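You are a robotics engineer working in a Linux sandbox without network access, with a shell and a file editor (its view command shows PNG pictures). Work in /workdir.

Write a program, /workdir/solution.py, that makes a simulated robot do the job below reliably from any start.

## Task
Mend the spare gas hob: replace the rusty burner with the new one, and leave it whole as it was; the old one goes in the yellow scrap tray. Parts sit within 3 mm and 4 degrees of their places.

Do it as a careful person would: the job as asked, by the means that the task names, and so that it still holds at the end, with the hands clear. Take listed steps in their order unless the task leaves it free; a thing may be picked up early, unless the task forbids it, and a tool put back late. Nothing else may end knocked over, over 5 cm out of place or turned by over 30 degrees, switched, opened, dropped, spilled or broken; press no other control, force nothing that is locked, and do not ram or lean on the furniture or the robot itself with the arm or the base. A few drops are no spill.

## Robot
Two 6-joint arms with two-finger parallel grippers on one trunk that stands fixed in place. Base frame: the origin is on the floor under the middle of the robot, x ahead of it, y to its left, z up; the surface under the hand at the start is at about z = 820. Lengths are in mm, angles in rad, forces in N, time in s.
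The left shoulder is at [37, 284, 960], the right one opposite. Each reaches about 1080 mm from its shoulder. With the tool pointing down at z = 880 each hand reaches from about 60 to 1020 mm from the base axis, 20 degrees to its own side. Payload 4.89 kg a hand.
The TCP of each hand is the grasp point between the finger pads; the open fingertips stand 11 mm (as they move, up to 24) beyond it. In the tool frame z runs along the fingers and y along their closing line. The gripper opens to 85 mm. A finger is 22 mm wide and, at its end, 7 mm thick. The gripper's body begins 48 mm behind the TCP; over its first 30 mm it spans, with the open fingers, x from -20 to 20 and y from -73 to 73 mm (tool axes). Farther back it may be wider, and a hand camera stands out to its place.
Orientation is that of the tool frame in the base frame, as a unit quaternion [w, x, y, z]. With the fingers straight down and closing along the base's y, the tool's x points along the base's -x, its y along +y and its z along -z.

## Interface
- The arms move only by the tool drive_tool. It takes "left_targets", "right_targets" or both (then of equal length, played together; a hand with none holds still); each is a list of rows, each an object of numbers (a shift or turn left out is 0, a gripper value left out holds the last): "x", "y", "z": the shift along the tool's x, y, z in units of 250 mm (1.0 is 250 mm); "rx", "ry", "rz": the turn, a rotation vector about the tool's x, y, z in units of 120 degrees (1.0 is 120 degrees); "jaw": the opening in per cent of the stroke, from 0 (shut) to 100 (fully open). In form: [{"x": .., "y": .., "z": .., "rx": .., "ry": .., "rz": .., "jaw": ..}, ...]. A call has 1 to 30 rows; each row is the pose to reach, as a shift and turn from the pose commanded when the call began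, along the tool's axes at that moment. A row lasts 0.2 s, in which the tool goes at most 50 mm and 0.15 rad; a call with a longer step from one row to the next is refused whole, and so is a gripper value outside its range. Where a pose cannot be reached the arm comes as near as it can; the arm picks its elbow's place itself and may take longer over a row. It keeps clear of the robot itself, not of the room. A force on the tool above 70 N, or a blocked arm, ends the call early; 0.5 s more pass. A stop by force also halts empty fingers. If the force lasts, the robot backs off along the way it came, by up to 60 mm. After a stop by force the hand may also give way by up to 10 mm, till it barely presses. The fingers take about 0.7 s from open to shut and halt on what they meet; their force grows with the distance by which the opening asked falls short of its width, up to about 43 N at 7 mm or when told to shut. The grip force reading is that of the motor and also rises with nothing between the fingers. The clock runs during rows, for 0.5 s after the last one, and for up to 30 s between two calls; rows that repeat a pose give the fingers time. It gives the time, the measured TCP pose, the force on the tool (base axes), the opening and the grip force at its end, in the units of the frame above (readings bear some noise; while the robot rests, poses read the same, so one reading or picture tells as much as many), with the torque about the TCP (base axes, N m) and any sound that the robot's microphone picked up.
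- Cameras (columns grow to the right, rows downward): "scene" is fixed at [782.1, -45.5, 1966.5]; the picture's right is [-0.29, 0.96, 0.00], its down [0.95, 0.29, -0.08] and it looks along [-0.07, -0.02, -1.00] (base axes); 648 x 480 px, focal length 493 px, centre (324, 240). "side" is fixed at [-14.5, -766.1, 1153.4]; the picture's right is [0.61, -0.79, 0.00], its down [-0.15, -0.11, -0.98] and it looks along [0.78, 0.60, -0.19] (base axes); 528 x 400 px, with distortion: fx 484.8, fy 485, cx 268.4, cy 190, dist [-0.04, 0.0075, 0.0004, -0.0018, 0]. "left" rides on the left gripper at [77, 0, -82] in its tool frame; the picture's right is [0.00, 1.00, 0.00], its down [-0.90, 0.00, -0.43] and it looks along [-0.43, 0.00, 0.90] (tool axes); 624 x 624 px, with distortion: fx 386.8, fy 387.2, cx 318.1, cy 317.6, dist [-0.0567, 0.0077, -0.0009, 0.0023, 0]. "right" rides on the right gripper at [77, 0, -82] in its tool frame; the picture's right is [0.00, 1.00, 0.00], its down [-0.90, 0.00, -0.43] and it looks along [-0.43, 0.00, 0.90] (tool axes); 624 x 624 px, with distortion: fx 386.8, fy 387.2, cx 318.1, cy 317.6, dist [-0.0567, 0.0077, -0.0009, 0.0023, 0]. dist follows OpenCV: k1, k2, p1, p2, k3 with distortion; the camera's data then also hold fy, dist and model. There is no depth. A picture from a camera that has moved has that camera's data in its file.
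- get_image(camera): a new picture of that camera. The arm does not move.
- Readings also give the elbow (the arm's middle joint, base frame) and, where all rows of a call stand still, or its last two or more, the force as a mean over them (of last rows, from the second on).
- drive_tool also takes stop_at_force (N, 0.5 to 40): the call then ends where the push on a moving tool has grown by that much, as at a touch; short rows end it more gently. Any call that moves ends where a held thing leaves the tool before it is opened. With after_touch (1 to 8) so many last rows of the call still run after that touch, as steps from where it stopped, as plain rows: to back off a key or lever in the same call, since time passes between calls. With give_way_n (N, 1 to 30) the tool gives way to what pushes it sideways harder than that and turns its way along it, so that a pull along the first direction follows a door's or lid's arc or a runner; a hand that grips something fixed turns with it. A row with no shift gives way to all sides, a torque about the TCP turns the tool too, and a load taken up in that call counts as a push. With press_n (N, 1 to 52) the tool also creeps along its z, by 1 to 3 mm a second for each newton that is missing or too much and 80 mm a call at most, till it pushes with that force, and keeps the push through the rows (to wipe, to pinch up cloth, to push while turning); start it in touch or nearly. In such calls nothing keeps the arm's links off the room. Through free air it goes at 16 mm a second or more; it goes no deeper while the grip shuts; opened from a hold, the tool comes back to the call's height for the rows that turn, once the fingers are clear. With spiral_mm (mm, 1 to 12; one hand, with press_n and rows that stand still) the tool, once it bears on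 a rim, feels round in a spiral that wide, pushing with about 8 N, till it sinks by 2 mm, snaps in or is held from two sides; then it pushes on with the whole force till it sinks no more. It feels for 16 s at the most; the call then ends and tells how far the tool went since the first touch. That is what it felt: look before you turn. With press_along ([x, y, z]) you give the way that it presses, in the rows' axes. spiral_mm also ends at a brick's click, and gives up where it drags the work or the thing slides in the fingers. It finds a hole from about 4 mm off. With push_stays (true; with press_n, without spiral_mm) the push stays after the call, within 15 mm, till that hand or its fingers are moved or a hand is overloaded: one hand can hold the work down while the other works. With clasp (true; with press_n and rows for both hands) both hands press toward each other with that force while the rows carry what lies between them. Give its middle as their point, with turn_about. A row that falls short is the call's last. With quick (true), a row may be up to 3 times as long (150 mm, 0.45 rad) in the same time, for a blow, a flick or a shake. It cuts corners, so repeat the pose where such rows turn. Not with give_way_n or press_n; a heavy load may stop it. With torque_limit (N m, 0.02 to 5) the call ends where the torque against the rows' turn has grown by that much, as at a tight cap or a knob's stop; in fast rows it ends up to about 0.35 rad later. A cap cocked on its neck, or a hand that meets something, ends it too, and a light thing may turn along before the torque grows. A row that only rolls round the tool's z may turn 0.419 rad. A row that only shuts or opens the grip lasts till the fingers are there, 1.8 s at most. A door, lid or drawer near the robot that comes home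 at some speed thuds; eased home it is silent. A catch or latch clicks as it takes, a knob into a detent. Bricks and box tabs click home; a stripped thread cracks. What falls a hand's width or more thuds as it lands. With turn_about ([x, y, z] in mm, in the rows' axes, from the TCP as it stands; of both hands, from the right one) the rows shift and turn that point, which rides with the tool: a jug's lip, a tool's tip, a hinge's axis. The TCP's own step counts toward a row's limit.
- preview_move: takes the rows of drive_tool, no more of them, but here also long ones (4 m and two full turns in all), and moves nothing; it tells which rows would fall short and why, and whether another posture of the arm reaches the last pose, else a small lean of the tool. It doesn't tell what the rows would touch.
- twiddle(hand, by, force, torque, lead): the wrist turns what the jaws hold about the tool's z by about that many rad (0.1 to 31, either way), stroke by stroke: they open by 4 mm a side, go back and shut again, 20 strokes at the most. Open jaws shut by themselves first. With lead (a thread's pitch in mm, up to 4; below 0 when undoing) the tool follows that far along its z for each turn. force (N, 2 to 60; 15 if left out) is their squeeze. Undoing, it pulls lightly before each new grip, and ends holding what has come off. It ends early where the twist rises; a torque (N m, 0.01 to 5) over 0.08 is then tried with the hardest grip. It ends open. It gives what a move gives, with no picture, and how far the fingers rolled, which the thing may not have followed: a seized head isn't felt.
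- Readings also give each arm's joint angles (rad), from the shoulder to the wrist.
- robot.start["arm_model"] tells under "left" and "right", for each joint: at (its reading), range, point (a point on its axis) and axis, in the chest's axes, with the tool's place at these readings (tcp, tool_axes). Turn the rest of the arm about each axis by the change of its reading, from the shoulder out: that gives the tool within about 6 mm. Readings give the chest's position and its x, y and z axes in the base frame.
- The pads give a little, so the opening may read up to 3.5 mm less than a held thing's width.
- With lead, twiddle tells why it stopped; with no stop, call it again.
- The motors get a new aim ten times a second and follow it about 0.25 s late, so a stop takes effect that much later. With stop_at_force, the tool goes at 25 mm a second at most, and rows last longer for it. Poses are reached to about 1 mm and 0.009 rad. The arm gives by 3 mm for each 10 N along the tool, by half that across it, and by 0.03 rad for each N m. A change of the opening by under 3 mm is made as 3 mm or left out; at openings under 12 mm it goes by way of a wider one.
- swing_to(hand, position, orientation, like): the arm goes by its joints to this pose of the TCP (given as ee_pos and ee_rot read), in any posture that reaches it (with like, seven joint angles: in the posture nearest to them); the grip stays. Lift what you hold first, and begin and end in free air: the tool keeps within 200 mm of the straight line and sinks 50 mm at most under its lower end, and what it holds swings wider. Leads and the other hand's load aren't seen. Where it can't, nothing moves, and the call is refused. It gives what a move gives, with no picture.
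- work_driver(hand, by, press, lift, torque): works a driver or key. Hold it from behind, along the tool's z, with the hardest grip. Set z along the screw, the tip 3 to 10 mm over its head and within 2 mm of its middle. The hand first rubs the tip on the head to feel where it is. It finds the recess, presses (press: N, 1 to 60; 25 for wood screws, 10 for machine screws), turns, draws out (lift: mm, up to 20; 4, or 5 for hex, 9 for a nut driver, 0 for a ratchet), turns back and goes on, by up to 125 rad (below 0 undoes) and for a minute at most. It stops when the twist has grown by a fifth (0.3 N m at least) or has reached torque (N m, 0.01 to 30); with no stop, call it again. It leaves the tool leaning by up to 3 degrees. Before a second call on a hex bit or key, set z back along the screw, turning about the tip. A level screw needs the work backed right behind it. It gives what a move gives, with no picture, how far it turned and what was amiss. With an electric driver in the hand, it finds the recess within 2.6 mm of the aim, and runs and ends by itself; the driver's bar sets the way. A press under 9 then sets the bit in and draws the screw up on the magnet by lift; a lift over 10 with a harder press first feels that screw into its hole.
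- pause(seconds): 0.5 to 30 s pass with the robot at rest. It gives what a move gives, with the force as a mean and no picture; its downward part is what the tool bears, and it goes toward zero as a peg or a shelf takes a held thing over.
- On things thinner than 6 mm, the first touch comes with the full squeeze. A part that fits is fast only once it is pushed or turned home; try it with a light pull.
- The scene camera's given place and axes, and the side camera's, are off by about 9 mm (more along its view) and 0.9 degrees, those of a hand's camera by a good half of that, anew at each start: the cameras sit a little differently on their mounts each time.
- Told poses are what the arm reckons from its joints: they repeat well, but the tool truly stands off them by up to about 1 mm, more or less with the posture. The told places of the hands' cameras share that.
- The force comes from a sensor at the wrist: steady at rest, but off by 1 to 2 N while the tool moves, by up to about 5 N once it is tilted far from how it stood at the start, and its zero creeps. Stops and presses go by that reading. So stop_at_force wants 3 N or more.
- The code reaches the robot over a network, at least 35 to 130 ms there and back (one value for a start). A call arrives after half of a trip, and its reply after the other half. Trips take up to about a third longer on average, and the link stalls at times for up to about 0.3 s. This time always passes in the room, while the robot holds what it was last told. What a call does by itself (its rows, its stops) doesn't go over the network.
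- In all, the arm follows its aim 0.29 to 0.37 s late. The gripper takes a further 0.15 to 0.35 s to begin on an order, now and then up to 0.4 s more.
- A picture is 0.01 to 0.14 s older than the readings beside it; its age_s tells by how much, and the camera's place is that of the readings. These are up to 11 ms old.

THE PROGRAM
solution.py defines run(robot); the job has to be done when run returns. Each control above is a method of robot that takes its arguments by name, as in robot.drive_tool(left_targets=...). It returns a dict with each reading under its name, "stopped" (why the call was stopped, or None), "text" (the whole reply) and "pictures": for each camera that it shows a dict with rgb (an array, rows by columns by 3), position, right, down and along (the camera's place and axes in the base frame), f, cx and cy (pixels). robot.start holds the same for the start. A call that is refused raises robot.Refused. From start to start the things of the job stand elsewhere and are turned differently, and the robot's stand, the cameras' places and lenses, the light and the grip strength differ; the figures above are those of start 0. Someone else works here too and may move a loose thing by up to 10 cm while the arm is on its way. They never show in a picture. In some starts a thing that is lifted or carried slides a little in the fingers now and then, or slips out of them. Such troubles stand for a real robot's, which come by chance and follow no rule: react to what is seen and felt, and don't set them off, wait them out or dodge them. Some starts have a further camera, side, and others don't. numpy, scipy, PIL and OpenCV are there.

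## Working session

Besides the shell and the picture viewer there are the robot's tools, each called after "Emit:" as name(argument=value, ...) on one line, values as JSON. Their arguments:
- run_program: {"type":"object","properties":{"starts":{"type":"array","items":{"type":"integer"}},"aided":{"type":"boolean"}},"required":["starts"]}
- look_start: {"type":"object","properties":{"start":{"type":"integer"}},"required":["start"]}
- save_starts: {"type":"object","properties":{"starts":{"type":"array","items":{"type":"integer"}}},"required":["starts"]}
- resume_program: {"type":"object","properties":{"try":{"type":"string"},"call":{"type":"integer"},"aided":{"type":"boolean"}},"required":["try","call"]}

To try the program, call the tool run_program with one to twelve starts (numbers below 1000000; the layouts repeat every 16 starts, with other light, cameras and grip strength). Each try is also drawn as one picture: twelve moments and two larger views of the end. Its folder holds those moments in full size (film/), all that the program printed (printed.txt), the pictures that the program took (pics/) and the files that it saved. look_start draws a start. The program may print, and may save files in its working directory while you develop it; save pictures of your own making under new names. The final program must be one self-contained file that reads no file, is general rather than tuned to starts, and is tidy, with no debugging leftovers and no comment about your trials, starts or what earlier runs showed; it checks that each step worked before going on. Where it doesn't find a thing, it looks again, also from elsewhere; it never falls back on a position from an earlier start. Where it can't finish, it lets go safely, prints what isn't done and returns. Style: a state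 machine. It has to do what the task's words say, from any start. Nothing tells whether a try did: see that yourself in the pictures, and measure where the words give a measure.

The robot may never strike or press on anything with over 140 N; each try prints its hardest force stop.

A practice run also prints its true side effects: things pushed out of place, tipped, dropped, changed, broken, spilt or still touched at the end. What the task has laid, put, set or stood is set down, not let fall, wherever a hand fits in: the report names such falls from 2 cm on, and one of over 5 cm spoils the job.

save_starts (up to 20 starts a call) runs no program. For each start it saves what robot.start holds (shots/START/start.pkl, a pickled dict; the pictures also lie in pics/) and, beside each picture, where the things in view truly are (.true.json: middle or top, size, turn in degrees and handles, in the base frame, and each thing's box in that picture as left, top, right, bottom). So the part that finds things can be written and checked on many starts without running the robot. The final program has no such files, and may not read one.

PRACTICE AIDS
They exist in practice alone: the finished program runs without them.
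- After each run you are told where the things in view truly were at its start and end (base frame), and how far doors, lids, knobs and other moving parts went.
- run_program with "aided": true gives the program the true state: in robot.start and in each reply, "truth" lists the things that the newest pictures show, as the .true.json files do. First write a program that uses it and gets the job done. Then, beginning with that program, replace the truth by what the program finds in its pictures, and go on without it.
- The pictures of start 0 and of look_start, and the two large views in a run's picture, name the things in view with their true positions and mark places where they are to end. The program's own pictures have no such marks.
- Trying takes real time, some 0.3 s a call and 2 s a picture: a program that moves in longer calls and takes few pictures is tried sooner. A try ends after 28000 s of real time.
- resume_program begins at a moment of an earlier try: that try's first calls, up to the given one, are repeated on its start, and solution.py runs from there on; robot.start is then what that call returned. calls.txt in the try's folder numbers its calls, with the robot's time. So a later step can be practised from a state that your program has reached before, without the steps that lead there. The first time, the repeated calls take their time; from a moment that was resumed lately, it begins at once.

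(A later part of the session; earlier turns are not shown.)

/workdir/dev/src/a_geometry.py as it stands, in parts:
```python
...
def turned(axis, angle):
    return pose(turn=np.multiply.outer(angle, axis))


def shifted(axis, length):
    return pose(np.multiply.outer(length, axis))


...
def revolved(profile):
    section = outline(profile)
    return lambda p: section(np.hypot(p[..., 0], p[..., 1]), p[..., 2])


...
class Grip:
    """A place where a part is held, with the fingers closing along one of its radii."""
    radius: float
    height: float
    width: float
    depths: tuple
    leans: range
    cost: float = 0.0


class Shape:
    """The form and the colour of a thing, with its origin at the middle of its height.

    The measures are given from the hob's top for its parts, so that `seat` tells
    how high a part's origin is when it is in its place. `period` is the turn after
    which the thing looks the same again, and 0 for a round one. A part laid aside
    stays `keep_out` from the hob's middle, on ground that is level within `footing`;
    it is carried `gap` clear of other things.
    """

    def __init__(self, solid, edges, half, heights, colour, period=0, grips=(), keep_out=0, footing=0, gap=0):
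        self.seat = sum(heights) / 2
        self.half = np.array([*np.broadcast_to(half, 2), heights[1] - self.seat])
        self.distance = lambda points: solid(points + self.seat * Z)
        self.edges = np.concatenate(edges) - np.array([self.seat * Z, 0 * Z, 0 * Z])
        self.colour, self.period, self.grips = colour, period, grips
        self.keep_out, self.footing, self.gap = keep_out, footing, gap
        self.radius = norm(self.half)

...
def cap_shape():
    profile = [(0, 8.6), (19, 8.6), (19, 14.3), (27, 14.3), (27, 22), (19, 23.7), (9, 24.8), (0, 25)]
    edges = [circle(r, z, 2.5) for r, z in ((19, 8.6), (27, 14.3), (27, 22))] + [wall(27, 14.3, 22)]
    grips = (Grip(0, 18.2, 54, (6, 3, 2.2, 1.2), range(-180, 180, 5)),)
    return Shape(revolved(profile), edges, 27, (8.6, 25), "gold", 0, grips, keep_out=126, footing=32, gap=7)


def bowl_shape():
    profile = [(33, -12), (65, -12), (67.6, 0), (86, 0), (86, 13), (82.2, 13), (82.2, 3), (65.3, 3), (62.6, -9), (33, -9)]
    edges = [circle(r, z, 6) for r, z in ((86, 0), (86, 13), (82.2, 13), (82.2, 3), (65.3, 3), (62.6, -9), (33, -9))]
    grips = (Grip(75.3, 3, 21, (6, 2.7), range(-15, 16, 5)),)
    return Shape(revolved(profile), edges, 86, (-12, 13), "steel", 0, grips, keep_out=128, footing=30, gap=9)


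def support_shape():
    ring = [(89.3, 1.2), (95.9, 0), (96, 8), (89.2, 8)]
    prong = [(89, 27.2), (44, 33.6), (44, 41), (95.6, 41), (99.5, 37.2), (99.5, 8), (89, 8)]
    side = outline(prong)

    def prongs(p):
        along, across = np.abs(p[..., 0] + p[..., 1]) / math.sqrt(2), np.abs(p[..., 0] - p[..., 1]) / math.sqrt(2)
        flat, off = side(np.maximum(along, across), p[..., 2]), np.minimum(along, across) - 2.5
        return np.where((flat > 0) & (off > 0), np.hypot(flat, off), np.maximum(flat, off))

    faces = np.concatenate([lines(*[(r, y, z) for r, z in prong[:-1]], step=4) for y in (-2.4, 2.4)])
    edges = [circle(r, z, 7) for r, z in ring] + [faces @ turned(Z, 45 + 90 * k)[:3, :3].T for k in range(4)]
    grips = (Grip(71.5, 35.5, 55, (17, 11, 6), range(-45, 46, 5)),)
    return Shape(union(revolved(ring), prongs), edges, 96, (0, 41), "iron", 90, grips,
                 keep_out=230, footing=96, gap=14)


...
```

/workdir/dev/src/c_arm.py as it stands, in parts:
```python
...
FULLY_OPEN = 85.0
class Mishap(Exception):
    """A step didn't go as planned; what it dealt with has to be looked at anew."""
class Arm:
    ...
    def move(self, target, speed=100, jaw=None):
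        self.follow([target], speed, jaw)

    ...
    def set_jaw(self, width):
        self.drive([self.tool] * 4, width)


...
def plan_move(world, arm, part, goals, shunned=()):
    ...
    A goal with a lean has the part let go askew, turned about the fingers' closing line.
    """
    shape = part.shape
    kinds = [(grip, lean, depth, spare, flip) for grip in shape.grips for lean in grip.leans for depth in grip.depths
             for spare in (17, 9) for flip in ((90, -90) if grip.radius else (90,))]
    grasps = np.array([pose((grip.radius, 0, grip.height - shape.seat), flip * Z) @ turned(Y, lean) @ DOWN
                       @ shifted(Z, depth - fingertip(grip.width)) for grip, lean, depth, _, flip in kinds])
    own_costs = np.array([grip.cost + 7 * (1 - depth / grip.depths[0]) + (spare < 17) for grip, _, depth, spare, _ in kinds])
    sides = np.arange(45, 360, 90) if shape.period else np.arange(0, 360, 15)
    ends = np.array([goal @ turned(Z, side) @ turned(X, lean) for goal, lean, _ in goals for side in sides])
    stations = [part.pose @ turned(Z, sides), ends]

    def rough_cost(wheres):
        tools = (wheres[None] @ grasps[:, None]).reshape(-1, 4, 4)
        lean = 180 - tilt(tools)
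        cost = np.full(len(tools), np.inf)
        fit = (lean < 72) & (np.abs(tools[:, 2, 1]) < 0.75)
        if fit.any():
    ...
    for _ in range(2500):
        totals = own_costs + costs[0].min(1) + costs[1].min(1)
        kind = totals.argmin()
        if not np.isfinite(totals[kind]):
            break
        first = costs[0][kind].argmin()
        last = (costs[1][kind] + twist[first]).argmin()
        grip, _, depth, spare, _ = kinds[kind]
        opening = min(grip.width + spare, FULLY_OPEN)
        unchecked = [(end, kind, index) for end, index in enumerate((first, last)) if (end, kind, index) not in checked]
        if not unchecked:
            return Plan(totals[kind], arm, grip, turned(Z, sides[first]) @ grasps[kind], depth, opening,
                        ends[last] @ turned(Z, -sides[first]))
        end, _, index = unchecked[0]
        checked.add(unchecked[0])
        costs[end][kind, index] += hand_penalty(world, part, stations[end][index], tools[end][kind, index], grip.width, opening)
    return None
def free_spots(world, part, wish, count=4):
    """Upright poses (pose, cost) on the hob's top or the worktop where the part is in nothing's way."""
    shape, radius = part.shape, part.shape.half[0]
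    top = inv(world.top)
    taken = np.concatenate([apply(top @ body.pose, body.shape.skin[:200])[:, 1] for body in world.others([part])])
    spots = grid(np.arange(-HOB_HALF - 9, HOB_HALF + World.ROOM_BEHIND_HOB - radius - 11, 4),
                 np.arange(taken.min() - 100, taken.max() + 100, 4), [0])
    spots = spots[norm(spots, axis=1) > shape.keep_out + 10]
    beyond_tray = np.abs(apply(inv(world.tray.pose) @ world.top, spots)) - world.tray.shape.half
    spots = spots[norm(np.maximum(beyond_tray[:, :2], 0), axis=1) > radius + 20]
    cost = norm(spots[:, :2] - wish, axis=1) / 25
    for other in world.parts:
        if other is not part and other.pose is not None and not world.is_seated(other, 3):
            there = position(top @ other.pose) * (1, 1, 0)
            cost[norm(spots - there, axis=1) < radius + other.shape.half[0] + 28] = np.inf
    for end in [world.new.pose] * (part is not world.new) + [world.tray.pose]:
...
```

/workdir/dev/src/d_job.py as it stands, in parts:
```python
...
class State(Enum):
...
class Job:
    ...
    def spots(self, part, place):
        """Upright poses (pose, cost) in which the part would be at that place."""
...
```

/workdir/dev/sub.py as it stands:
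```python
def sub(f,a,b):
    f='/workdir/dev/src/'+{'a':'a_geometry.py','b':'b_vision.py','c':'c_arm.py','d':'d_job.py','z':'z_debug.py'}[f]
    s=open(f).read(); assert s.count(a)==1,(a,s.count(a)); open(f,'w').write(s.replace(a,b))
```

```bash
cd /workdir/dev; cat src/d_job.py; cat src/z_debug.py; cat build.sh
```

```text
# ----------------------------------------------------------------- the state machine

class State(Enum):
    SURVEY = auto()
    CHOOSE = auto()
    APPROACH = auto()
    GRASP = auto()
    CARRY = auto()
    SET_DOWN = auto()
    CHECK = auto()
    RECOVER = auto()
    INSPECT = auto()
    GIVE_UP = auto()
    END = auto()


class Place(Enum):
    ASIDE = "out of the way"
    TRAY = "in the scrap tray"
    SEAT = "in its place on the hob"


class Impasse(Exception):
    """The job can't be finished."""


ANY_LEAN = (0, 15, 32, 50, 70, 90, 107, 130, 155, 180)
SMALL_LEAN = (0, 8, 16, 25, 35, 48)


class Job:
    MOST_MOVES, MOST_MISHAPS_IN_A_ROW = 36, 9

    def __init__(self, robot):
        self.robot, self.world = robot, World()
        self.left, self.right = Arm(robot, "left"), Arm(robot, "right")
        self.scene = Camera("scene")
        self.stack = [self.world.new, self.world.bowl, self.world.cap, self.world.support]
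        self.arm = self.right
        self.part = self.place = self.plan = None
        self.held = None        # the part's pose in the tool's frame while it is in the hand
        self.load_seen = False  # whether the last picture bore that pose out
        self.shunned = []       # tool poses at which a grasp has failed
        self.moves, self.mishaps = Counter(), 0

    def run(self):
        state = State.SURVEY
        while state is not State.END:
            try:
                state = getattr(self, state.name.lower())()
            except Mishap as mishap:
                print(f"{state.name.lower()}: {mishap}")
                self.mishaps += 1
                state = State.RECOVER if self.mishaps <= self.MOST_MISHAPS_IN_A_ROW else State.GIVE_UP
            except Impasse as impasse:
                print(f"{state.name.lower()}: {impasse}")
                state = State.GIVE_UP

    # ---- moving and looking

    def travel(self, arm, goal, jaw=FULLY_OPEN):
        """Bring an empty hand to a pose, over whatever is between; the other arm makes room."""
        if arm is not self.arm:
            self.travel(self.arm, self.arm.home)
            self.arm = arm
        if max(difference(arm.tool, goal)) < 2 and abs(arm.width - jaw) < 2:
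            return
        path = route(self.world, arm, goal)
        if path is None and goal is not arm.home:
            self.travel(arm, arm.home)
            path = route(self.world, arm, goal)
        if path is None:
            raise Mishap(f"the {arm.side} arm has no free way")
        if difference(arm.tool, path[0])[0] > 10:
            arm.move(path[0], 150)
        steep = difference(path[-1], goal)[0] > 6
        arm.follow(path if steep else [*path[:-1], goal], 200, jaw)
        if steep:
            arm.move(goal, 100)

    def handier(self, target):
        """The arm that gets at this point more easily."""
        def effort(arm):
            return norm(target[:2] - arm.base[:2]) - 60 * (arm is self.arm)
        return min(self.left, self.right, key=effort)

    def look(self, arm, target, distance=230, wishes=((-45, 0), (45, 15))):
        """Pictures of a point from several sides; a wish is the (roll, lean) of the hand."""
        views, roll_now = [], arm.posture(arm.tool[None])[0][0, 3]
        for roll, lean in wishes[::1 if roll_now < 0 else -1]:
            tool = look_pose(self.world, arm, target, roll, lean, distance)
            if tool is not None:
                self.travel(arm, tool)
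                views.append(arm.picture())
        return views

    def overview(self):
        """The scene camera's picture, with both arms out of its way."""
        for arm in (self.arm, self.left, self.right):
            self.travel(arm, arm.home)
        return View(self.scene, self.robot.get_image(camera="scene")["pictures"]["scene"])

    def leans(self, body):
        if body not in self.world.parts:
            return (0,)
        return SMALL_LEAN if body.shape.radius > 60 else ANY_LEAN

    def track(self, body, views):
        """Update the place of the hob or the tray from pictures that show some of it."""
        world = self.world
        if sum(len(world.edges_in_sight(body, body.pose, view)) for view in views) < 25:
            return
        where = refine(world, body, body.pose, views, FLAT / (8, 8, 1, 1, 1, 40), reaches=(10, 7, 5, 3, 2, 2))
        fit = Fit(agreement(world, body, where, views), where)
        if fit.score < FOUND:
            other = sweep(world, body, views, position(body.pose), 110)
            fit = other if other.score > max(FOUND, fit.score + 0.2) else fit
        if body is world.hob:
            world.move_hob(fit.pose)
            world.move_hob(refine(world, body, body.pose, views, FLAT / (20, 20, 1, 1, 1, 60),
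                                  riders=world.seated([self.part]), reaches=(2.5, 2, 2, 2)))
        else:
            body.pose = fit.pose

    def hints(self, body):
        """Guesses at where a thing is that isn't where it should be, from ever wider searches."""
        world = self.world
        if body.pose is not None:
            centre = position(body.pose)
            views = self.look(self.handier(centre), centre, 340)
            if views:
                yield sweep(world, body, views, centre, 125, self.leans(body))
        yield sweep(world, body, [self.overview()], (800, -100), (250, 750), self.leans(body)[:1])
        targets = grid([700, 850], np.arange(-700, 501, 200), [world.table + 40])
        for target in sorted(targets, key=lambda t: norm(t - position(self.arm.tool if body.pose is None else body.pose))):
            views = self.look(self.handier(target), target, 360)
            if views:
                yield sweep(world, body, views, target, 120, self.leans(body))

    def examine(self, body, guess, views):
        """The best fit near a guess, in close pictures."""
        world = self.world
        if not views:
            return Fit(0, guess)
        if body not in world.parts:
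            return best_fit(world, body, guess[None], views, FLAT, 6)
        self.track(world.hob, views)
        fit = best_fit(world, body, guess[None], views, FREE, 2.5)
        if fit.score < SURE or difference(fit.pose, guess)[1] > 5 or tilt(fit.pose) > 5:
            fit = max(fit, sweep(world, body, views, position(guess), 24, self.leans(body)))
        return fit

    def locate(self, body, arm=None, views=None):
        """Find a thing exactly: first where it is believed to be, then wherever it may have got to."""
        fit = Fit(0, body.pose)
        if body.pose is not None:
            centre = position(body.pose)
            views = views or self.look(arm or self.handier(centre), centre)
            fit = self.examine(body, body.pose, views)
        for count, hint in enumerate(self.hints(body) if fit.score < SURE else ()):
            if hint.score > HINT:
                body.pose, centre = hint.pose, position(hint.pose)
                closer = self.look(self.handier(centre), centre, 230, ((-25, 20), (65, 0)))
                other = self.examine(body, hint.pose, closer)
                fit, views = (other, closer) if other > fit else (fit, views)
                body.pose = fit.pose
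            if fit.score > FOUND or count >= 3 and fit.score > 1.5 * HINT:
                break
        if fit.score < 1.5 * HINT:
            raise Impasse(f"the {body.name} is nowhere to be seen")
        body.pose = fit.pose
        if body in self.world.parts and tilt(body.pose) < 3.2:
            self.level(body, views)

    def level(self, part, views):
        """Sharpen the pose of a part that lies flat, by the height of what it lies on."""
        world = self.world
        flat = pose(position(part.pose), heading(part.pose) * Z)
        rest = world.seat(part) if world.is_seated(part) else Relief(world, [part]).rest(part.shape, flat[None], 3000)[0]
        rise = position(rest)[2] - position(flat)[2]
        if abs(rise) < 2.5:
            part.pose = best_of(world, part, [shifted(Z, rise) @ flat], views, FLAT).pose
        elif part.shape.radius < 60 and norm(position(inv(world.top) @ flat)[:2]) > 10:
            part.pose = best_of(world, part, [flat], views, STANDING).pose

    def watch_load(self):
        """See how the part now sits in the fingers."""
        arm, part, plan, world = self.arm, self.part, self.plan, self.world
        view = arm.picture()
        if arm.width < plan.grip.width - 12:
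            raise Mishap(f"the {part.name} has slipped from its hold")
        part.pose = arm.tool @ self.held
        pinch = arm.tool @ shifted(Z, fingertip(plan.grip.width) - min(plan.depth, 8))
        fit = held_fit(world, part, view, pinch, HELD_AT_EDGE if plan.grip.radius else HELD_ACROSS)
        part.pose, self.held, self.load_seen = fit.pose, inv(arm.tool) @ fit.pose, fit.score > 1.6 * HINT
        return view

    # ---- deciding

    def is_scrapped(self):
        world = self.world
        if world.old.pose is None or world.tray.pose is None:
            return False
        skin = apply(inv(world.tray.pose) @ world.old.pose, world.old.shape.skin)
        return (np.abs(skin[:, :2]) < world.tray.shape.half[:2]).all() and skin[:, 2].min() < -6

    def is_aside(self, part):
        world = self.world
        off_tray = world.tray.distance(apply(part.pose, part.shape.skin[:500])).min() > 5
        steady = tilt(part.pose) < 6 or part is world.cap
        return off_tray and steady and norm(position(inv(world.top) @ part.pose)[:2]) > part.shape.keep_out

    def is_fitted(self, part):
        """Whether a part is in its place; after several tries at it, a near miss will do."""
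        return self.world.is_seated(part, 1 if self.moves[part, Place.SEAT] < 3 else 1.3)

    def next_task(self):
        """The hob is stripped from the top down to the first part that is amiss, and built up from there."""
        amiss = [index for index, part in enumerate(self.stack) if not self.is_fitted(part)]
        for part in reversed(self.stack[amiss[0] + 1:] if amiss else []):
            if not self.is_aside(part):
                return part, Place.ASIDE
        if not self.is_scrapped():
            return self.world.old, Place.TRAY
        return (self.stack[amiss[0]], Place.SEAT) if amiss else (None, None)

    def spots(self, part, place):
        """Upright poses (pose, cost) in which the part would be at that place."""
        world = self.world
        if place is Place.SEAT:
            return [(world.seat(part), 0)]
        if place is Place.TRAY:
            floor = position(world.tray.pose) + (4 - world.tray.shape.half[2] + part.shape.half[2]) * Z
            return [(pose(floor), 0)]
        tray, new, own = (position(inv(world.top) @ body.pose)[:2] for body in (world.tray, world.new, part))
        corner = np.array([-101, -101 * np.sign(tray[1])])
        if not world.is_seated(world.new, 3) and norm(new - corner) < 138:
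            corner *= (1, -1)
        wishes = {world.support: (-138, tray[1] + 200 * np.sign(tray[1])), world.bowl: corner, world.cap: corner * (1, -1)}
        return free_spots(world, part, wishes.get(part, own))

    def best_plan(self, part, place, leans=(0,)):
        goals = []
        for (spot, cost), lean in itertools.product(self.spots(part, place), leans):
            rise = -apply(turned(X, lean), part.shape.skin)[:, 2].min() - part.shape.half[2] if lean else 0
            goals.append((shifted(Z, rise) @ spot, lean, cost + abs(lean) / 4))
        plans = [plan_move(self.world, arm, part, goals, self.shunned) for arm in (self.right, self.left) if goals]
        return min(filter(None, plans), key=lambda plan: plan.cost + 1.5 * (plan.arm is not self.arm), default=None)

    # ---- the states

    def survey(self):
        """Find everything, and learn how the cameras sit by looking at the whole hob."""
        world = self.world
        view = self.overview()
        if world.hob.pose is None:
            fit = sweep(world, world.hob, [view], (850, 0), (300, 550))
            world.hob.pose = fit.pose
            if fit.score < HINT:
                world.hob.pose = None
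                self.locate(world.hob)
            for part in (world.old, world.bowl, world.cap, world.support):
                part.pose = world.seat(part)
        balance(world, self.scene, [view])
        seen_at = best_fit(world, world.hob, world.hob.pose[None], [view], FLAT, 10).pose
        for body in (world.leaflet, world.tray, world.new, world.block):
            fit = sweep(world, body, [view], position(seen_at), (230, 800))
            body.pose = fit.pose if fit.score > (0.3 if body is world.block else FOUND) else None

        wishes = ((-75, 0), (-35, 25), (0, 0), (35, 35), (75, 10))
        for arm, freedom in ((self.right, (15, 15, 1.5, 0.15, 0.15, 3)), (self.left, (0.7, 0.7, 0.4, 0.1, 0.1, 0.2))):
            views = self.look(arm, position(world.top), 290, wishes)
            if len(views) < 3:
                raise Impasse(f"the {arm.side} hand can't get a look at the hob")
            if arm is self.right:
                world.move_hob(best_fit(world, world.hob, world.hob.pose[None], views, STANDING, 14).pose)
            calibrate(world, arm.camera, views, np.array(freedom))
            balance(world, arm.camera, views)
            if agreement(world, world.hob, world.hob.pose, views) < SURE:
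                raise Mishap("the pictures of the hob don't agree")
            if arm is self.right:
                world.move_hob(pose(position(world.hob.pose), heading(world.hob.pose) * Z))
                correction = world.hob.pose @ inv(seen_at)
                self.scene.mount = inv(view.told) @ correction @ view.pose
                for body in world.others([world.hob] + world.seated()):
                    body.pose = correction @ body.pose
                found = sweep(world, world.support, views, position(world.top), 0)
                world.support.seat_turn = heading(inv(world.top) @ found.pose)
                world.support.pose = world.seat(world.support)
        self.locate(world.new)
        if world.tray.pose is None:
            self.locate(world.tray)
        return State.CHOOSE

    def choose(self):
        world = self.world
        self.part, self.place = part, place = self.next_task()
        if part is None:
            return State.INSPECT
        if sum(self.moves.values()) >= self.MOST_MOVES:
            raise Impasse("too many moves have been made")
        if place is Place.TRAY:
            self.locate(world.tray)
        if part is world.new and not self.moves[part, place]:
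            self.locate(part)
        self.plan = self.best_plan(part, place)
        if self.plan is None:
            askew = [lean for lean in (-105, -70, -55, -30, 0, 30, 55, 70, 105) if abs(lean) < max(tilt(part.pose) - 45, 1)]
            self.plan = self.best_plan(part, place, ANY_LEAN + tuple(-a for a in ANY_LEAN)) if place is Place.TRAY else None
            if self.plan is None:
                self.place, self.plan = Place.ASIDE, self.best_plan(part, Place.ASIDE, askew)
        if self.plan is None:
            raise Mishap(f"no way is seen to take the {part.name}")
        return State.APPROACH

    def approach(self):
        """Hover over the part and see that it still lies as it did."""
        world, part, plan = self.world, self.part, self.plan
        self.travel(plan.arm, part.pose @ plan.grasp @ shifted(Z, -36), plan.opening)
        view = self.arm.picture()
        self.track(world.hob, [view])
        fit = best_fit(world, part, part.pose[None], [view], FLAT if tilt(part.pose) < 1 else NEAR, 3)
        if fit.score < 1.5 * HINT or difference(fit.pose, part.pose)[0] > 6:
            raise Mishap(f"the {part.name} isn't where it was")
        part.pose = fit.pose
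        return State.GRASP

    def grasp(self):
        arm, part, plan = self.arm, self.part, self.plan
        target = part.pose @ plan.grasp
        self.shunned.append(target)
        arm.align(target @ shifted(Z, -22))
        if arm.feel([target], 6, 20) and difference(arm.tool, target)[0] > 2.5:
            raise Mishap(f"the fingers met something on their way to the {part.name}")
        for back in (0, 1.2, 2.4):
            arm.align(target @ shifted(Z, -back))
            arm.set_jaw(0)
            if arm.width < plan.grip.width + 2:
                break
            arm.set_jaw(plan.opening)
        if not plan.grip.width - 3.6 < arm.width < plan.grip.width + 2:
            raise Mishap(f"the fingers closed to {arm.width:.0f} mm on the {part.name}")
        self.shunned.pop()
        self.held = pose(position(inv(arm.tool) @ target) * (1, 0, 1)) @ inv(plan.grasp)
        self.moves[part, self.place] += 1
        return State.CARRY

    def release_pose(self):
        """Where the tool has to be for the part to be at its goal. A part that hangs far askew is left to level itself."""
        plan = self.plan
        tool = plan.goal @ inv(self.held)
        if difference(tool, plan.goal @ plan.grasp)[1] < 16 and np.isfinite(self.arm.strain(tool[None]))[0]:
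            return tool
        if self.place is Place.SEAT:
            spots = self.spots(self.part, Place.ASIDE)
            if spots:
                self.place, plan.goal = Place.ASIDE, placed(plan.goal, position(spots[0][0]))
        return plan.goal @ plan.grasp

    def carry(self):
        """Carry the part low and in short legs, with a look at it after each; go by feel where it isn't seen well."""
        arm, part = self.arm, self.part
        extra = 0
        for leg in range(20):
            path = route(self.world, arm, self.release_pose(), part, self.held)
            if path is None:
                raise Mishap(f"there is no free way for the {part.name}")
            path, last = shifted(Z, extra) @ (path if len(path) < 18 else path[:13]), len(path) < 18
            if difference(arm.tool, path[0])[0] > 3 and arm.feel(path[:1], 14, 25):
                raise Mishap(f"the {part.name} is caught")
            if leg:
                extra = 0
                if self.load_seen:
                    arm.follow(path, 70)
                elif arm.feel(path, 4, 25):
                    extra = 12
                if last and not extra:
                    return State.SET_DOWN
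            self.watch_load()
        raise Mishap(f"the {part.name} doesn't get to its goal")

    def set_down(self):
        """Line the part up by sight, lower it till it touches, and let go."""
        arm, part, plan, world = self.arm, self.part, self.plan, self.world
        base = world.tray if self.place is Place.TRAY else world.hob
        shifts = [0 * X] * 2 + [1.4 * turned(Z, angle)[:3, 0] for angle in (0, 180, 90, 270, 45, 225, 135, 315)] + [0 * X]
        start = position(arm.tool)[2]
        for attempt, shift in enumerate(shifts):
            if attempt < 2:
                view, before = self.watch_load(), base.pose
                self.track(base, [view])
                if self.place is not Place.ASIDE:
                    plan.goal = base.pose @ inv(before) @ plan.goal
            target = pose(shift) @ self.release_pose()
            if norm(position(target)[:2] - position(arm.tool)[:2]) > 12:
                return State.CARRY
            arm.align(placed(target, np.append(position(target)[:2], position(arm.tool)[2])))
            arm.feel([shifted(Z, -12) @ target], 7 if self.place is Place.SEAT else 4, 10)
            if self.place is not Place.SEAT or position(arm.tool)[2] - position(target)[2] < 2.3 or attempt == len(shifts) - 1:
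                break
            arm.move(shifted(Z, start - position(arm.tool)[2] if attempt == 0 else 4) @ arm.tool, 40)
        self.let_go()
        return State.CHECK

    def let_go(self):
        arm = self.arm
        self.part.pose, self.held = arm.tool @ self.held, None
        arm.set_jaw(self.plan.opening)
        arm.move(arm.tool @ shifted(Z, -36), 60)

    def check(self):
        self.locate(self.part, self.arm)
        self.mishaps, self.shunned = 0, []
        return State.CHOOSE

    def lay_down(self):
        """Empty the hand: lower what it still holds till that touches, or note where it fell."""
        arm, world, part = self.arm, self.world, self.part
        arm.wait(1.5)
        if arm.width > 0.9:
            arm.feel([placed(arm.tool, np.append(position(arm.tool)[:2], world.table + 10))], 4, 15)
            self.let_go()
        else:
            part.pose = Relief(world, [part]).rest(part.shape, (arm.tool @ self.held)[None], 1000)[0]
            self.held = None

    def recover(self):
        """Get the hand free, then look again at the part and at those that it may have struck."""
        world, part = self.world, self.part
        if part is None:
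            return State.SURVEY if not self.moves else State.CHOOSE
        was_carried = self.held is not None
        if was_carried:
            self.lay_down()
        arm = self.arm
        if world.clearance(arm.tool, arm.width) < 40:
            if not was_carried and self.plan:
                arm.set_jaw(self.plan.opening)
            arm.drive(arm.pace([arm.tool @ shifted(Z, -40)], 60))
        last_seen = position(part.pose)
        self.locate(part)
        if was_carried:
            for other in world.parts + [world.tray]:
                reach = part.shape.radius + other.shape.radius + 10
                near = min(norm(position(other.pose) - spot) for spot in (last_seen, position(part.pose))) < reach
                covered = other in (world.old, world.new) and world.is_seated(other)
                if other is not part and near and not covered:
                    self.locate(other)
        return State.CHOOSE

    def inspect(self):
        """A last look at the hob and the tray."""
        world = self.world
        views = self.look(self.right, position(world.top), 230, ((-60, 20), (10, 0), (60, 20)))
        for self.part in (world.support, world.bowl, world.cap):
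            self.locate(self.part, views=views)
        views = self.look(self.handier(position(world.tray.pose)), position(world.tray.pose))
        for self.part in (world.tray, world.old):
            self.locate(self.part, views=views)
        self.part = None
        if self.next_task()[0] is not None:
            return State.CHOOSE
        self.travel(self.arm, self.arm.home)
        print("The hob is whole again with the new burner, and the rusty one is in the scrap tray.")
        return State.END

    def give_up(self):
        try:
            if self.held is not None:
                self.lay_down()
            self.travel(self.arm, self.arm.home)
        except Mishap as mishap:
            print(f"giving up: {mishap}")
        if not self.is_scrapped():
            print(f"Not done: the rusty burner isn't {Place.TRAY.value}.")
        for part in self.stack:
            if not self.is_fitted(part):
                print(f"Not done: the {part.name} isn't {Place.SEAT.value}.")
        return State.END


def run(robot):
    Job(robot).run()


# ======== DEBUG (never in the final file)
import time as _time, pickle as _pickle, traceback as _tb, os as _os
np.set_printoptions(precision=1, suppress=True, linewidth=200)
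_LOG = []; _TRUTH = {}; _DUMP = []; _T0 = _time.process_time(); _CLOCK = [0, 0]
_print = print
def log(*a): _LOG.append(f'[{_CLOCK[1]}|{_CLOCK[0]:.0f}s|{_time.process_time() - _T0:.0f}] ' + ' '.join(str(x) for x in a))
def print(*a): log('>>', *a); _print(f'[{_CLOCK[1]}]', *[str(x)[:110] for x in a])
class _Spy:
    def __init__(s, r): s.r = r; s.start = r.start; s.Refused = r.Refused; s.note(r.start)
    def note(s, o):
        for t in o.get('truth') or []:
            if 'centre' in t: _TRUTH[t['name'].replace('gas hob leaflet', 'leaflet').replace('spare gas', 'gas')] = dict(t, call=_CLOCK[1])
        _CLOCK[0] = o.get('clock', _CLOCK[0]); return o
    def __getattr__(s, k):
        def f(**kw):
            _CLOCK[1] += 1
            return s.note(getattr(s.r, k)(**kw))
        return f
def _vs(body):
    if body.pose is None: return f'{body.name}: None'
    t = _TRUTH.get(body.name); s = f'{body.name[:9]} {position(body.pose)} tilt {tilt(body.pose):.1f} hd {heading(body.pose):.1f}'
    if t and t['call'] > _CLOCK[1] - 12:
        c = np.array(t['centre'], float)
        s += f" | err {position(body.pose) - c} ttilt {t.get('tilt')} tyaw {t.get('yaw', -90) + 90}"
    return s
def _wrap(cls, name, after):
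    old = getattr(cls, name)
    def new(self, *a, **k):
        r = old(self, *a, **k); after(self, r, *a, **k); return r
    setattr(cls, name, new)
_oldinit = View.__init__
def _vinit(self, camera, picture, tool=None, width=None):
    _oldinit(self, camera, picture, tool, width); self.call = _CLOCK[1]
    _DUMP.append(dict(call=_CLOCK[1], cam=camera.name, tool=tool, width=width, mount=camera.mount, cast=camera.cast,
                      poses={b.name: b.pose for b in _JOB[0].world.bodies}, truth={k: v for k, v in _TRUTH.items() if v['call'] == _CLOCK[1]}))
View.__init__ = _vinit
_JOB = []
_bf = best_fit
def best_fit(world, body, seeds, views, freedom, blur):
    f = _bf(world, body, seeds, views, freedom, blur)
    log(f'     fit {body.name[:9]} n{len(seeds)} v{[v.call for v in views]} {f.score:.2f}', position(f.pose), f'tilt {tilt(f.pose):.1f}'); return f
_wrap(Job, 'locate', lambda s, r, b, *a, **k: log('  located', _vs(b)))
_wrap(Job, 'track', lambda s, r, b, v: log('    track', _vs(b), f'{agreement(s.world, b, b.pose, v):.2f}'))
_wrap(Job, 'watch_load', lambda s, r: log('  load', _vs(s.part), 'slid', position(s.held @ s.plan.grasp), rotation_vector(s.held @ s.plan.grasp), 'w', s.arm.width, f'{agreement(s.world, s.part, s.part.pose, [r]):.2f}'))
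_wrap(Arm, 'feel', lambda s, r, t, *a: log('  feel', r, position(s.tool) - position(t[-1])))
def _chosen(s, r):
    if r is State.APPROACH:
        p = s.plan; a = p.arm.posture(np.array([s.part.pose @ p.grasp, p.goal @ p.grasp]))[0]
        log(f'TASK {s.part.name} -> {s.place.name} {p.arm.side} cost {p.cost:.1f} depth {p.depth} open {p.opening} goal', position(inv(s.world.top) @ p.goal), f'tilt {tilt(p.goal):.0f} hd {heading(p.goal):.0f}', a[0].round(), a[1].round())
_wrap(Job, 'choose', _chosen)
_wrap(Job, 'approach', lambda s, r: log('  hover', _vs(s.part)))
_wrap(Job, 'grasp', lambda s, r: log('  grasped w', s.arm.width, position(s.held @ s.plan.grasp)))
def _surveyed(s, r):
    for a in (s.right, s.left): log('mount', a.side, position(a.camera.mount), rotation_vector(a.camera.mount).round(2).tolist(), a.camera.cast.round(2).tolist())
    for b in s.world.bodies[:4]: log('   ', _vs(b))
    log('seat_turn', s.world.support.seat_turn)
_wrap(Job, 'survey', _surveyed)
def run(robot):
    job = Job(_Spy(robot)); _JOB.append(job)
    try:
        if 'EXPERIMENT' in globals(): EXPERIMENT(job)
        else: job.run()
    except Exception: log(_tb.format_exc()); _print(_tb.format_exc()[-900:])
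    _print(f'moves {sum(job.moves.values())} cpu {_time.process_time() - _T0:.0f}')
    open('log.txt', 'w').write('\n'.join(_LOG) + '\n'); _pickle.dump(_DUMP, open('dump.pkl', 'wb'))
#!/bin/bash
# build.sh final | debug [experiment.py]
cd /workdir/dev
cat src/[a-y]_*.py > /workdir/solution.py
[ "$1" = final ] || cat src/z_debug.py $2 >> /workdir/solution.py
python -m py_compile /workdir/solution.py && wc -l /workdir/solution.py
```

```bash
cd /workdir; ls; ls tries 2>/dev/null | tail -30; cat dev/sm.py; for d in $(ls -d */012_* */015_* 2>/dev/null); do echo $d; grep -A6 "TASK drip" $d/log.txt | grep -E "TASK|grasped" | cut -c1-150; done
```

```text
__pycache__
dev
pics
runs
shots
solution.py
start0
"""summary of debug logs: only what is out of the ordinary"""
import sys, glob, re
for d in sorted(glob.glob(f'/workdir/runs/{sys.argv[1]}*')):
    L = open(d + '/log.txt').read().split('\n'); print('==', d.split('/')[-1], ' '.join(re.findall(r'TASK (\w+) \w+ -> (\w)\w+ (\w)', l) and '%s>%s%s' % tuple(re.findall(r'TASK (\w+) \w+ -> (\w)\w+ (\w)', l)[0]) or '' for l in L if 'TASK' in l))
    for i, l in enumerate(L):
        m = re.search(r'err \[([^\]]*)\]', l); e = max(abs(float(x)) for x in m.group(1).split()) if m else 0
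        k = l.split()[1] if len(l.split()) > 1 else ''
        odd = False
        if k == '>>' and 'whole again' not in l: odd = True
        if k == 'load':
            s = [float(x) for g in re.findall(r'slid \[([^\]]*)\] \[([^\]]*)\]', l)[0] for x in g.split()]
            key = [round(x / 3) for x in s]; odd = e > 2 or float(l.split()[-1]) < 0.38 or (max(map(abs, s)) > 3 and key != globals().get('last')); last = key
        if k in ('located', 'hover'): odd = e > 2 or float(re.search(r'tilt ([\d.]+)', l).group(1)) > 2
        if k == 'track': odd = e > 2.5
        if k == 'feel' and 'True' in l: odd = abs(float(l.replace(']', ' ').split()[-1]) - 12.2) > 1.5
        if k == 'fit' and re.search(r' n1 ', l) and len(re.search(r'v\[([^\]]*)\]', l).group(1).split()) > 1 and 'gas hob' not in l: odd = float(re.search(r'\] ([\d.]+) \[', l).group(1)) < 0.55
        if 'Traceback' in l or 'Error' in l: odd = True
        if odd: print(re.sub(r' +', ' ', l)[:175])
runs/012_start0
[141|221s|20] TASK drip bowl -> ASIDE right cost 3.6 depth 4.2 open 25 goal [-102.    99.5   12.5] tilt 0 hd 0 [11.  0. -0.  4.] [20.  0.  0. -5.]
[153|240s|20]   grasped w 2.4 [ 1.6  0.  -0.3]
[168|264s|24] TASK drip bowl -> ASIDE right cost 3.5 depth 4.2 open 25 goal [-102.    99.5   12.5] tilt 0 hd 0 [11. -0. -0. -1.] [20.  0.  0. -5.]
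[180|284s|24]   grasped w 4.0 [-1.  0.  0.]
[285|448s|36] TASK drip bowl -> SEAT left cost 3.8 depth 4.2 open 25 goal [-0.   0.   0.5] tilt 0 hd 0 [-13.  -0.  -0.   3.] [-18.   0.   0.   3.]
[296|466s|36]   grasped w 4.0 [ 0.2  0.  -0.2]
runs/015_start12
[109|181s|22] TASK drip bowl -> ASIDE right cost 3.5 depth 4.2 open 25 goal [-102.   100.    12.5] tilt 0 hd 0 [16. -0.  0. -1.] [ 26.  -0.   0. -11.]
[118|198s|22]   grasped w 2.1 [-1.5  0.   0.2]
[212|350s|33] TASK drip bowl -> SEAT left cost 4.8 depth 4.2 open 25 goal [-0.   0.   0.5] tilt 0 hd 45 [-20.   0.  -0.   5.] [-26.  -0.   0.  57.]
[218|362s|34]   grasped w 3.6 [-0.4  0.   0.3]
runs/015_start2
[107|182s|18] TASK drip bowl -> ASIDE right cost 8.3 depth 4.2 open 25 goal [-110.   -90.7   12.5] tilt 0 hd 0 [ 4.  0.  0. -3.] [-3.  0.  0.  3.]
[119|202s|18]   grasped w 4.0 [ 0.3  0.  -0.2]
[216|364s|29] TASK drip bowl -> SEAT right cost 3.8 depth 4.2 open 25 goal [0.  0.  0.5] tilt 0 hd 0 [-3. -0.  0.  3.] [ 3.  0.  0. -3.]
[227|382s|30]   grasped w 4.0 [-0.6  0.  -0.2]
runs/015_start6
[105|167s|18] TASK drip bowl -> ASIDE right cost 3.6 depth 4.2 open 25 goal [-102.   100.1   12.5] tilt 0 hd -0 [11. -0.  0.  4.] [20. -0.  0. -6.]
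[114|183s|18]   grasped w 2.1 [1.3 0.  0.2]
[130|207s|23] TASK drip bowl -> ASIDE right cost 3.6 depth 4.2 open 25 goal [-102.   102.5   12.5] tilt 0 hd -2 [33. -0. -0. -3.] [36.  0. -0. -8.]
[139|223s|23]   grasped w 3.6 [ 0.5  0.  -0.2]
[231|370s|34] TASK drip bowl -> SEAT left cost 3.5 depth 4.2 open 25 goal [-0.  -0.   0.5] tilt 0 hd -2 [-10.  -0.  -0.  -7.] [-17.  -0.   0.  -1.]
[240|385s|34]   grasped w 2.1 [ 0.   0.  -0.2]
[260|419s|39] TASK drip bowl -> SEAT right cost 3.5 depth 4.2 open 25 goal [ 0.  -0.   0.5] tilt 0 hd -2 [32.  0. -0. -4.] [26. -0.  0.  2.]
[271|438s|39]   grasped w 3.1 [-0.8  0.  -0.1]
runs/015_start7
[138|217s|21] TASK drip bowl -> ASIDE right cost 8.1 depth 4.2 open 25 goal [-110.   -90.2   12.5] tilt 0 hd 0 [11.  0.  0.  4.] [ 6.  0.  0. 10.]
[148|234s|21]   grasped w 2.1 [0.7 0.  0.1]
[245|388s|31] TASK drip bowl -> SEAT left cost 3.8 depth 4.2 open 25 goal [-0.   0.   0.5] tilt 0 hd 15 [-27.  -0.   0.  -3.] [-18.   0.   0.   3.]
[257|408s|32]   grasped w 1.6 [-0.2  0.   0.3]
```

```bash
cd /workdir/dev; cat > p1.py <<'EOF'
from sub import sub
sub('a', '''    """A place where a part is held, with the fingers closing along one of its radii."""
    radius: float
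    height: float
    width: float
    depths: tuple
    leans: range
    cost: float = 0.0
''', '''    """A place where a part is held, with the fingers closing along one of its radii.

    A hold that leaves the fingers less far apart than `firm` is a loose one.
    """
    radius: float
    height: float
    width: float
    depths: tuple
    leans: range
    cost: float = 0.0
    firm: float = 0.0
''')
sub('a', '''    which the thing looks the same again, and 0 for a round one. A part laid aside
    stays `keep_out` from the hob's middle, on ground that is level within `footing`;
    it is carried `gap` clear of other things.
    """

    def __init__(self, solid, edges, half, heights, colour, period=0, grips=(), keep_out=0, footing=0, gap=0):''',
'''    which the thing looks the same again, and 0 for a round one; `sides` are the turns
    at which its grips repeat. A part laid aside stays `keep_out` from the hob's middle,
    on ground that is level within `footing`; it is carried `gap` clear of other things.
    """

    def __init__(self, solid, edges, half, heights, colour, period=0, grips=(), sides=np.arange(0, 360, 15),
                 keep_out=0, footing=0, gap=0):''')
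sub('a', 'self.colour, self.period, self.grips = colour, period, grips', 'self.colour, self.period, self.grips, self.sides = colour, period, grips, sides')
sub('a', '''    grips = (Grip(75.3, 3, 21, (6, 2.7), range(-15, 16, 5)),)
    return Shape(revolved(profile), edges, 86, (-12, 13), "steel", 0, grips, keep_out=128, footing=30, gap=9)''',
'''    grips = (Grip(84, 8, 4, (4.7, 2.8, 1.5), range(-20, 21, 5), firm=3.45),)
    return Shape(revolved(profile), edges, 86, (-12, 13), "steel", 0, grips, np.arange(0, 360, 22.5),
                 keep_out=128, footing=40, gap=9)''')
sub('a', '''"iron", 90, grips,
''', '''"iron", 90, grips, np.arange(45, 360, 90),
''')
sub('a', 'keep_out=126, footing=32, gap=7', 'keep_out=126, footing=38, gap=7')
sub('c', '''    sides = np.arange(45, 360, 90) if shape.period else np.arange(0, 360, 15)
''', '''    sides = shape.sides
''')
sub('c', 'opening = min(grip.width + spare, FULLY_OPEN)', 'opening = min(max(grip.width, 8) + spare, FULLY_OPEN)')
sub('c', 'spots = spots[norm(spots, axis=1) > shape.keep_out + 10]', 'spots = spots[norm(spots, axis=1) > shape.keep_out + 6]')
sub('d', 'corner = np.array([-101, -101 * np.sign(tray[1])])', 'corner = np.array([-94, -94 * np.sign(tray[1])])')
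sub('d', 'if arm.width < plan.grip.width - 12:', 'if arm.width < max(plan.grip.width - 12, 0.9):')
sub('d', '''        if not plan.grip.width - 3.6 < arm.width < plan.grip.width + 2:
            raise Mishap(f"the fingers closed to {arm.width:.0f} mm on the {part.name}")
        self.shunned.pop()
''', '''        if not max(plan.grip.width - 3.6, 1.2) < arm.width < plan.grip.width + 2:
            raise Mishap(f"the fingers closed to {arm.width:.0f} mm on the {part.name}")
        self.shunned.pop()
        if arm.width < plan.grip.firm and self.loose_holds < 2:
            self.loose_holds += 1
            self.back_off()
            part.pose = part.pose @ turned(Z, part.shape.sides[1] / 2)
            return State.CHECK
        self.loose_holds = 0
''')
sub('d', '''        arm = self.arm
        self.part.pose, self.held = arm.tool @ self.held, None
        arm.set_jaw(self.plan.opening)
        arm.move(arm.tool @ shifted(Z, -36), 60)
''', '''        self.part.pose, self.held = self.arm.tool @ self.held, None
        self.back_off()

    def back_off(self):
        self.arm.set_jaw(self.plan.opening)
        self.arm.move(self.arm.tool @ shifted(Z, -36), 60)
''')
sub('d', 'self.moves, self.mishaps = Counter(), 0', 'self.moves, self.mishaps, self.loose_holds = Counter(), 0, 0')
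EOF
python p1.py; cat t3.py; grep -h "mount\|    gas hob" ../runs/01[257]_*/log.txt | cut -c1-170
```

```text
from T import *
class R: 
    Refused=Exception
for n in (1,2,7,13):
    r=R(); r.start=pickle.load(open(f'/workdir/shots/{n}/start.pkl','rb'))
    j=Job(r); w=j.world; setworld(w,n)
    if w.tray.pose is None: w.tray.pose=w.top@pose((-110,-310,-74.6+15))
    if w.leaflet.pose is None: w.leaflet.pose=w.top@pose((70,-390,-74.6+132.5))
    print('==',n,position(w.top)[:2],'new',position(inv(w.top)@w.new.pose))
    for k in range(9):
        part,place=j.next_task()
        if part is None: break
        t=time.time(); p=j.best_plan(part,place); t1=time.time()-t
        if p is None: print('  NO PLAN',part.name); break
        a=p.arm.posture(np.array([part.pose@p.grasp,p.goal@p.grasp]))[0]
        p.arm.tool=part.pose@p.grasp; p.arm.width=p.grip.width; t=time.time()
        path=route(w,p.arm,p.goal@p.grasp,part,inv(p.grasp)); j.arm=p.arm
        if n in (2,7) or part in (w.new,) or place is Place.ASIDE and part is w.bowl or path is None:
          print(f'  {part.name[:6]} {place.name} {p.arm.side} c{p.cost:.1f} d{p.depth} o{p.opening}',position(inv(w.top)@p.goal).round(),f'hd {heading(p.goal):.0f}',a[0,1:].round(),a[1,1:].round(),f'{t1:.1f}s', 'NOPATH' if path is None else (len(path), round(position(path@inv(p.grasp))[:,2].max()-part.shape.half[2]-894.6), round(time.time()-t,1)))
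        part.pose=p.goal
[43|67s|8] mount right [ 3.7 -0.1 -3.4] [0.11, -0.27, 0.23] [-0.009999999776482582, 0.019999999552965164]
[43|67s|8] mount left [-4.6  2.8  6.4] [-0.24, -0.27, 0.06] [0.009999999776482582, 0.009999999776482582]
[43|67s|8]     gas hob [803.2 -51.5 858.1] tilt 0.1 hd -0.0 | err [ 2.2 -1.5  1.1] ttilt 0 tyaw 0.0
[42|66s|8] mount right [-1.6  2.1  2.6] [0.27, 0.08, 0.48] [0.009999999776482582, 0.029999999329447746]
[42|66s|8] mount left [-3.2  1.7 -9.6] [-0.13, 0.39, -0.15] [0.0, 0.029999999329447746]
[42|66s|8]     gas hob [ 802.5 -151.1  857.5] tilt 0.1 hd 0.3 | err [ 1.5 -1.1  0.5] ttilt 0 tyaw 0.0
[42|68s|8] mount right [5.3 3.  0.2] [0.24, 0.29, 0.56] [0.029999999329447746, 0.07000000029802322]
[42|68s|8] mount left [ 1.4 -0.8  0.2] [-0.33, 0.11, 0.14] [0.05000000074505806, 0.10999999940395355]
[42|68s|8]     gas hob [ 901.  -149.6  857.8] tilt 0.2 hd 0.1 | err [-0.   0.4  0.8] ttilt 0 tyaw 0.0
[42|64s|8] mount right [-5.6  1.2  2.2] [-0.61, -0.47, -0.12] [0.009999999776482582, 0.03999999910593033]
[42|64s|8] mount left [ 2.7 -4.1 -6.7] [-0.33, -0.44, 0.09] [-0.009999999776482582, 0.05000000074505806]
[42|64s|8]     gas hob [800.8 -50.7 856.9] tilt 0.1 hd 0.1 | err [-0.2 -0.7 -0.1] ttilt 0 tyaw 0.0
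[42|66s|8] mount right [ 3.8 -2.6  7. ] [-0.21, -0.28, 0.02] [-0.019999999552965164, 0.0]
[42|66s|8] mount left [ 3.2 -2.3  6.9] [0.7, -0.18, -0.23] [0.0, 0.009999999776482582]
[42|66s|8]     gas hob [801.5 -50.9 857.9] tilt 0.0 hd 0.1 | err [ 0.5 -0.9  0.9] ttilt 0 tyaw 0.0
[43|68s|10] mount right [ 4.4  0.3 -3.9] [0.17, -0.42, 0.49] [-0.009999999776482582, 0.019999999552965164]
[43|68s|10] mount left [-4.3  2.6  6.7] [-0.23, -0.36, 0.2] [0.009999999776482582, 0.009999999776482582]
[43|68s|10]     gas hob [800.9 -51.  857.7] tilt 0.0 hd -0.1 | err [-0.1 -1.   0.7] ttilt 0 tyaw 0.0
[42|67s|10] mount right [-5.5  5.2 -6.8] [-0.25, -0.21, -0.02] [0.03999999910593033, 0.09000000357627869]
[42|67s|10] mount left [ 4.  -5.1 -0.4] [0.38, 0.03, 0.11] [0.009999999776482582, 0.05999999865889549]
[42|67s|10]     gas hob [802.1 -50.4 858.4] tilt 0.1 hd 0.1 | err [ 1.1 -0.4  1.4] ttilt 0 tyaw 0.0
[41|66s|10] mount right [-2.2  0.4 -8.9] [-0.3, -0.02, -0.06] [-0.019999999552965164, -0.0]
[41|66s|10] mount left [-1.8 -5.8 -2.3] [0.67, 0.05, 0.25] [-0.029999999329447746, -0.009999999776482582]
[41|66s|10]     gas hob [ 801.  -149.9  859.2] tilt 0.2 hd -0.2 | err [-0.   0.1  2.2] ttilt 0 tyaw 0.0
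[42|66s|10] mount right [ 1.1 -1.3  6.5] [0.15, -0.18, -0.03] [0.009999999776482582, 0.07000000029802322]
[42|66s|10] mount left [ -5.5   8.1 -11.9] [-0.11, 0.33, 0.09] [0.07000000029802322, 0.07000000029802322]
[42|66s|10]     gas hob [801.5 -49.8 857.8] tilt 0.1 hd -0.0 | err [0.5 0.2 0.8] ttilt 0 tyaw 0.0
[51|85s|12] mount right [-2.7  6.6 -6.7] [0.05, 0.21, -0.22] [0.019999999552965164, 0.019999999552965164]
[51|85s|12] mount left [2.  2.4 0.6] [-0.05, 0.37, -0.11] [-0.019999999552965164, -0.019999999552965164]
[51|85s|12]     gas hob [800.8 -49.2 858.2] tilt 0.1 hd 0.2 | err [-0.2  0.8  1.2] ttilt 0 tyaw 0.0
[42|66s|10] mount right [-5.6  1.1  2.2] [-0.62, -0.46, -0.15] [0.009999999776482582, 0.03999999910593033]
[42|66s|10] mount left [ 2.9 -4.2 -6.4] [-0.36, -0.48, 0.08] [-0.009999999776482582, 0.05000000074505806]
[42|66s|10]     gas hob [801.8 -50.7 856.8] tilt 0.1 hd 0.1 | err [ 0.8 -0.7 -0.2] ttilt 0 tyaw 0.0
```

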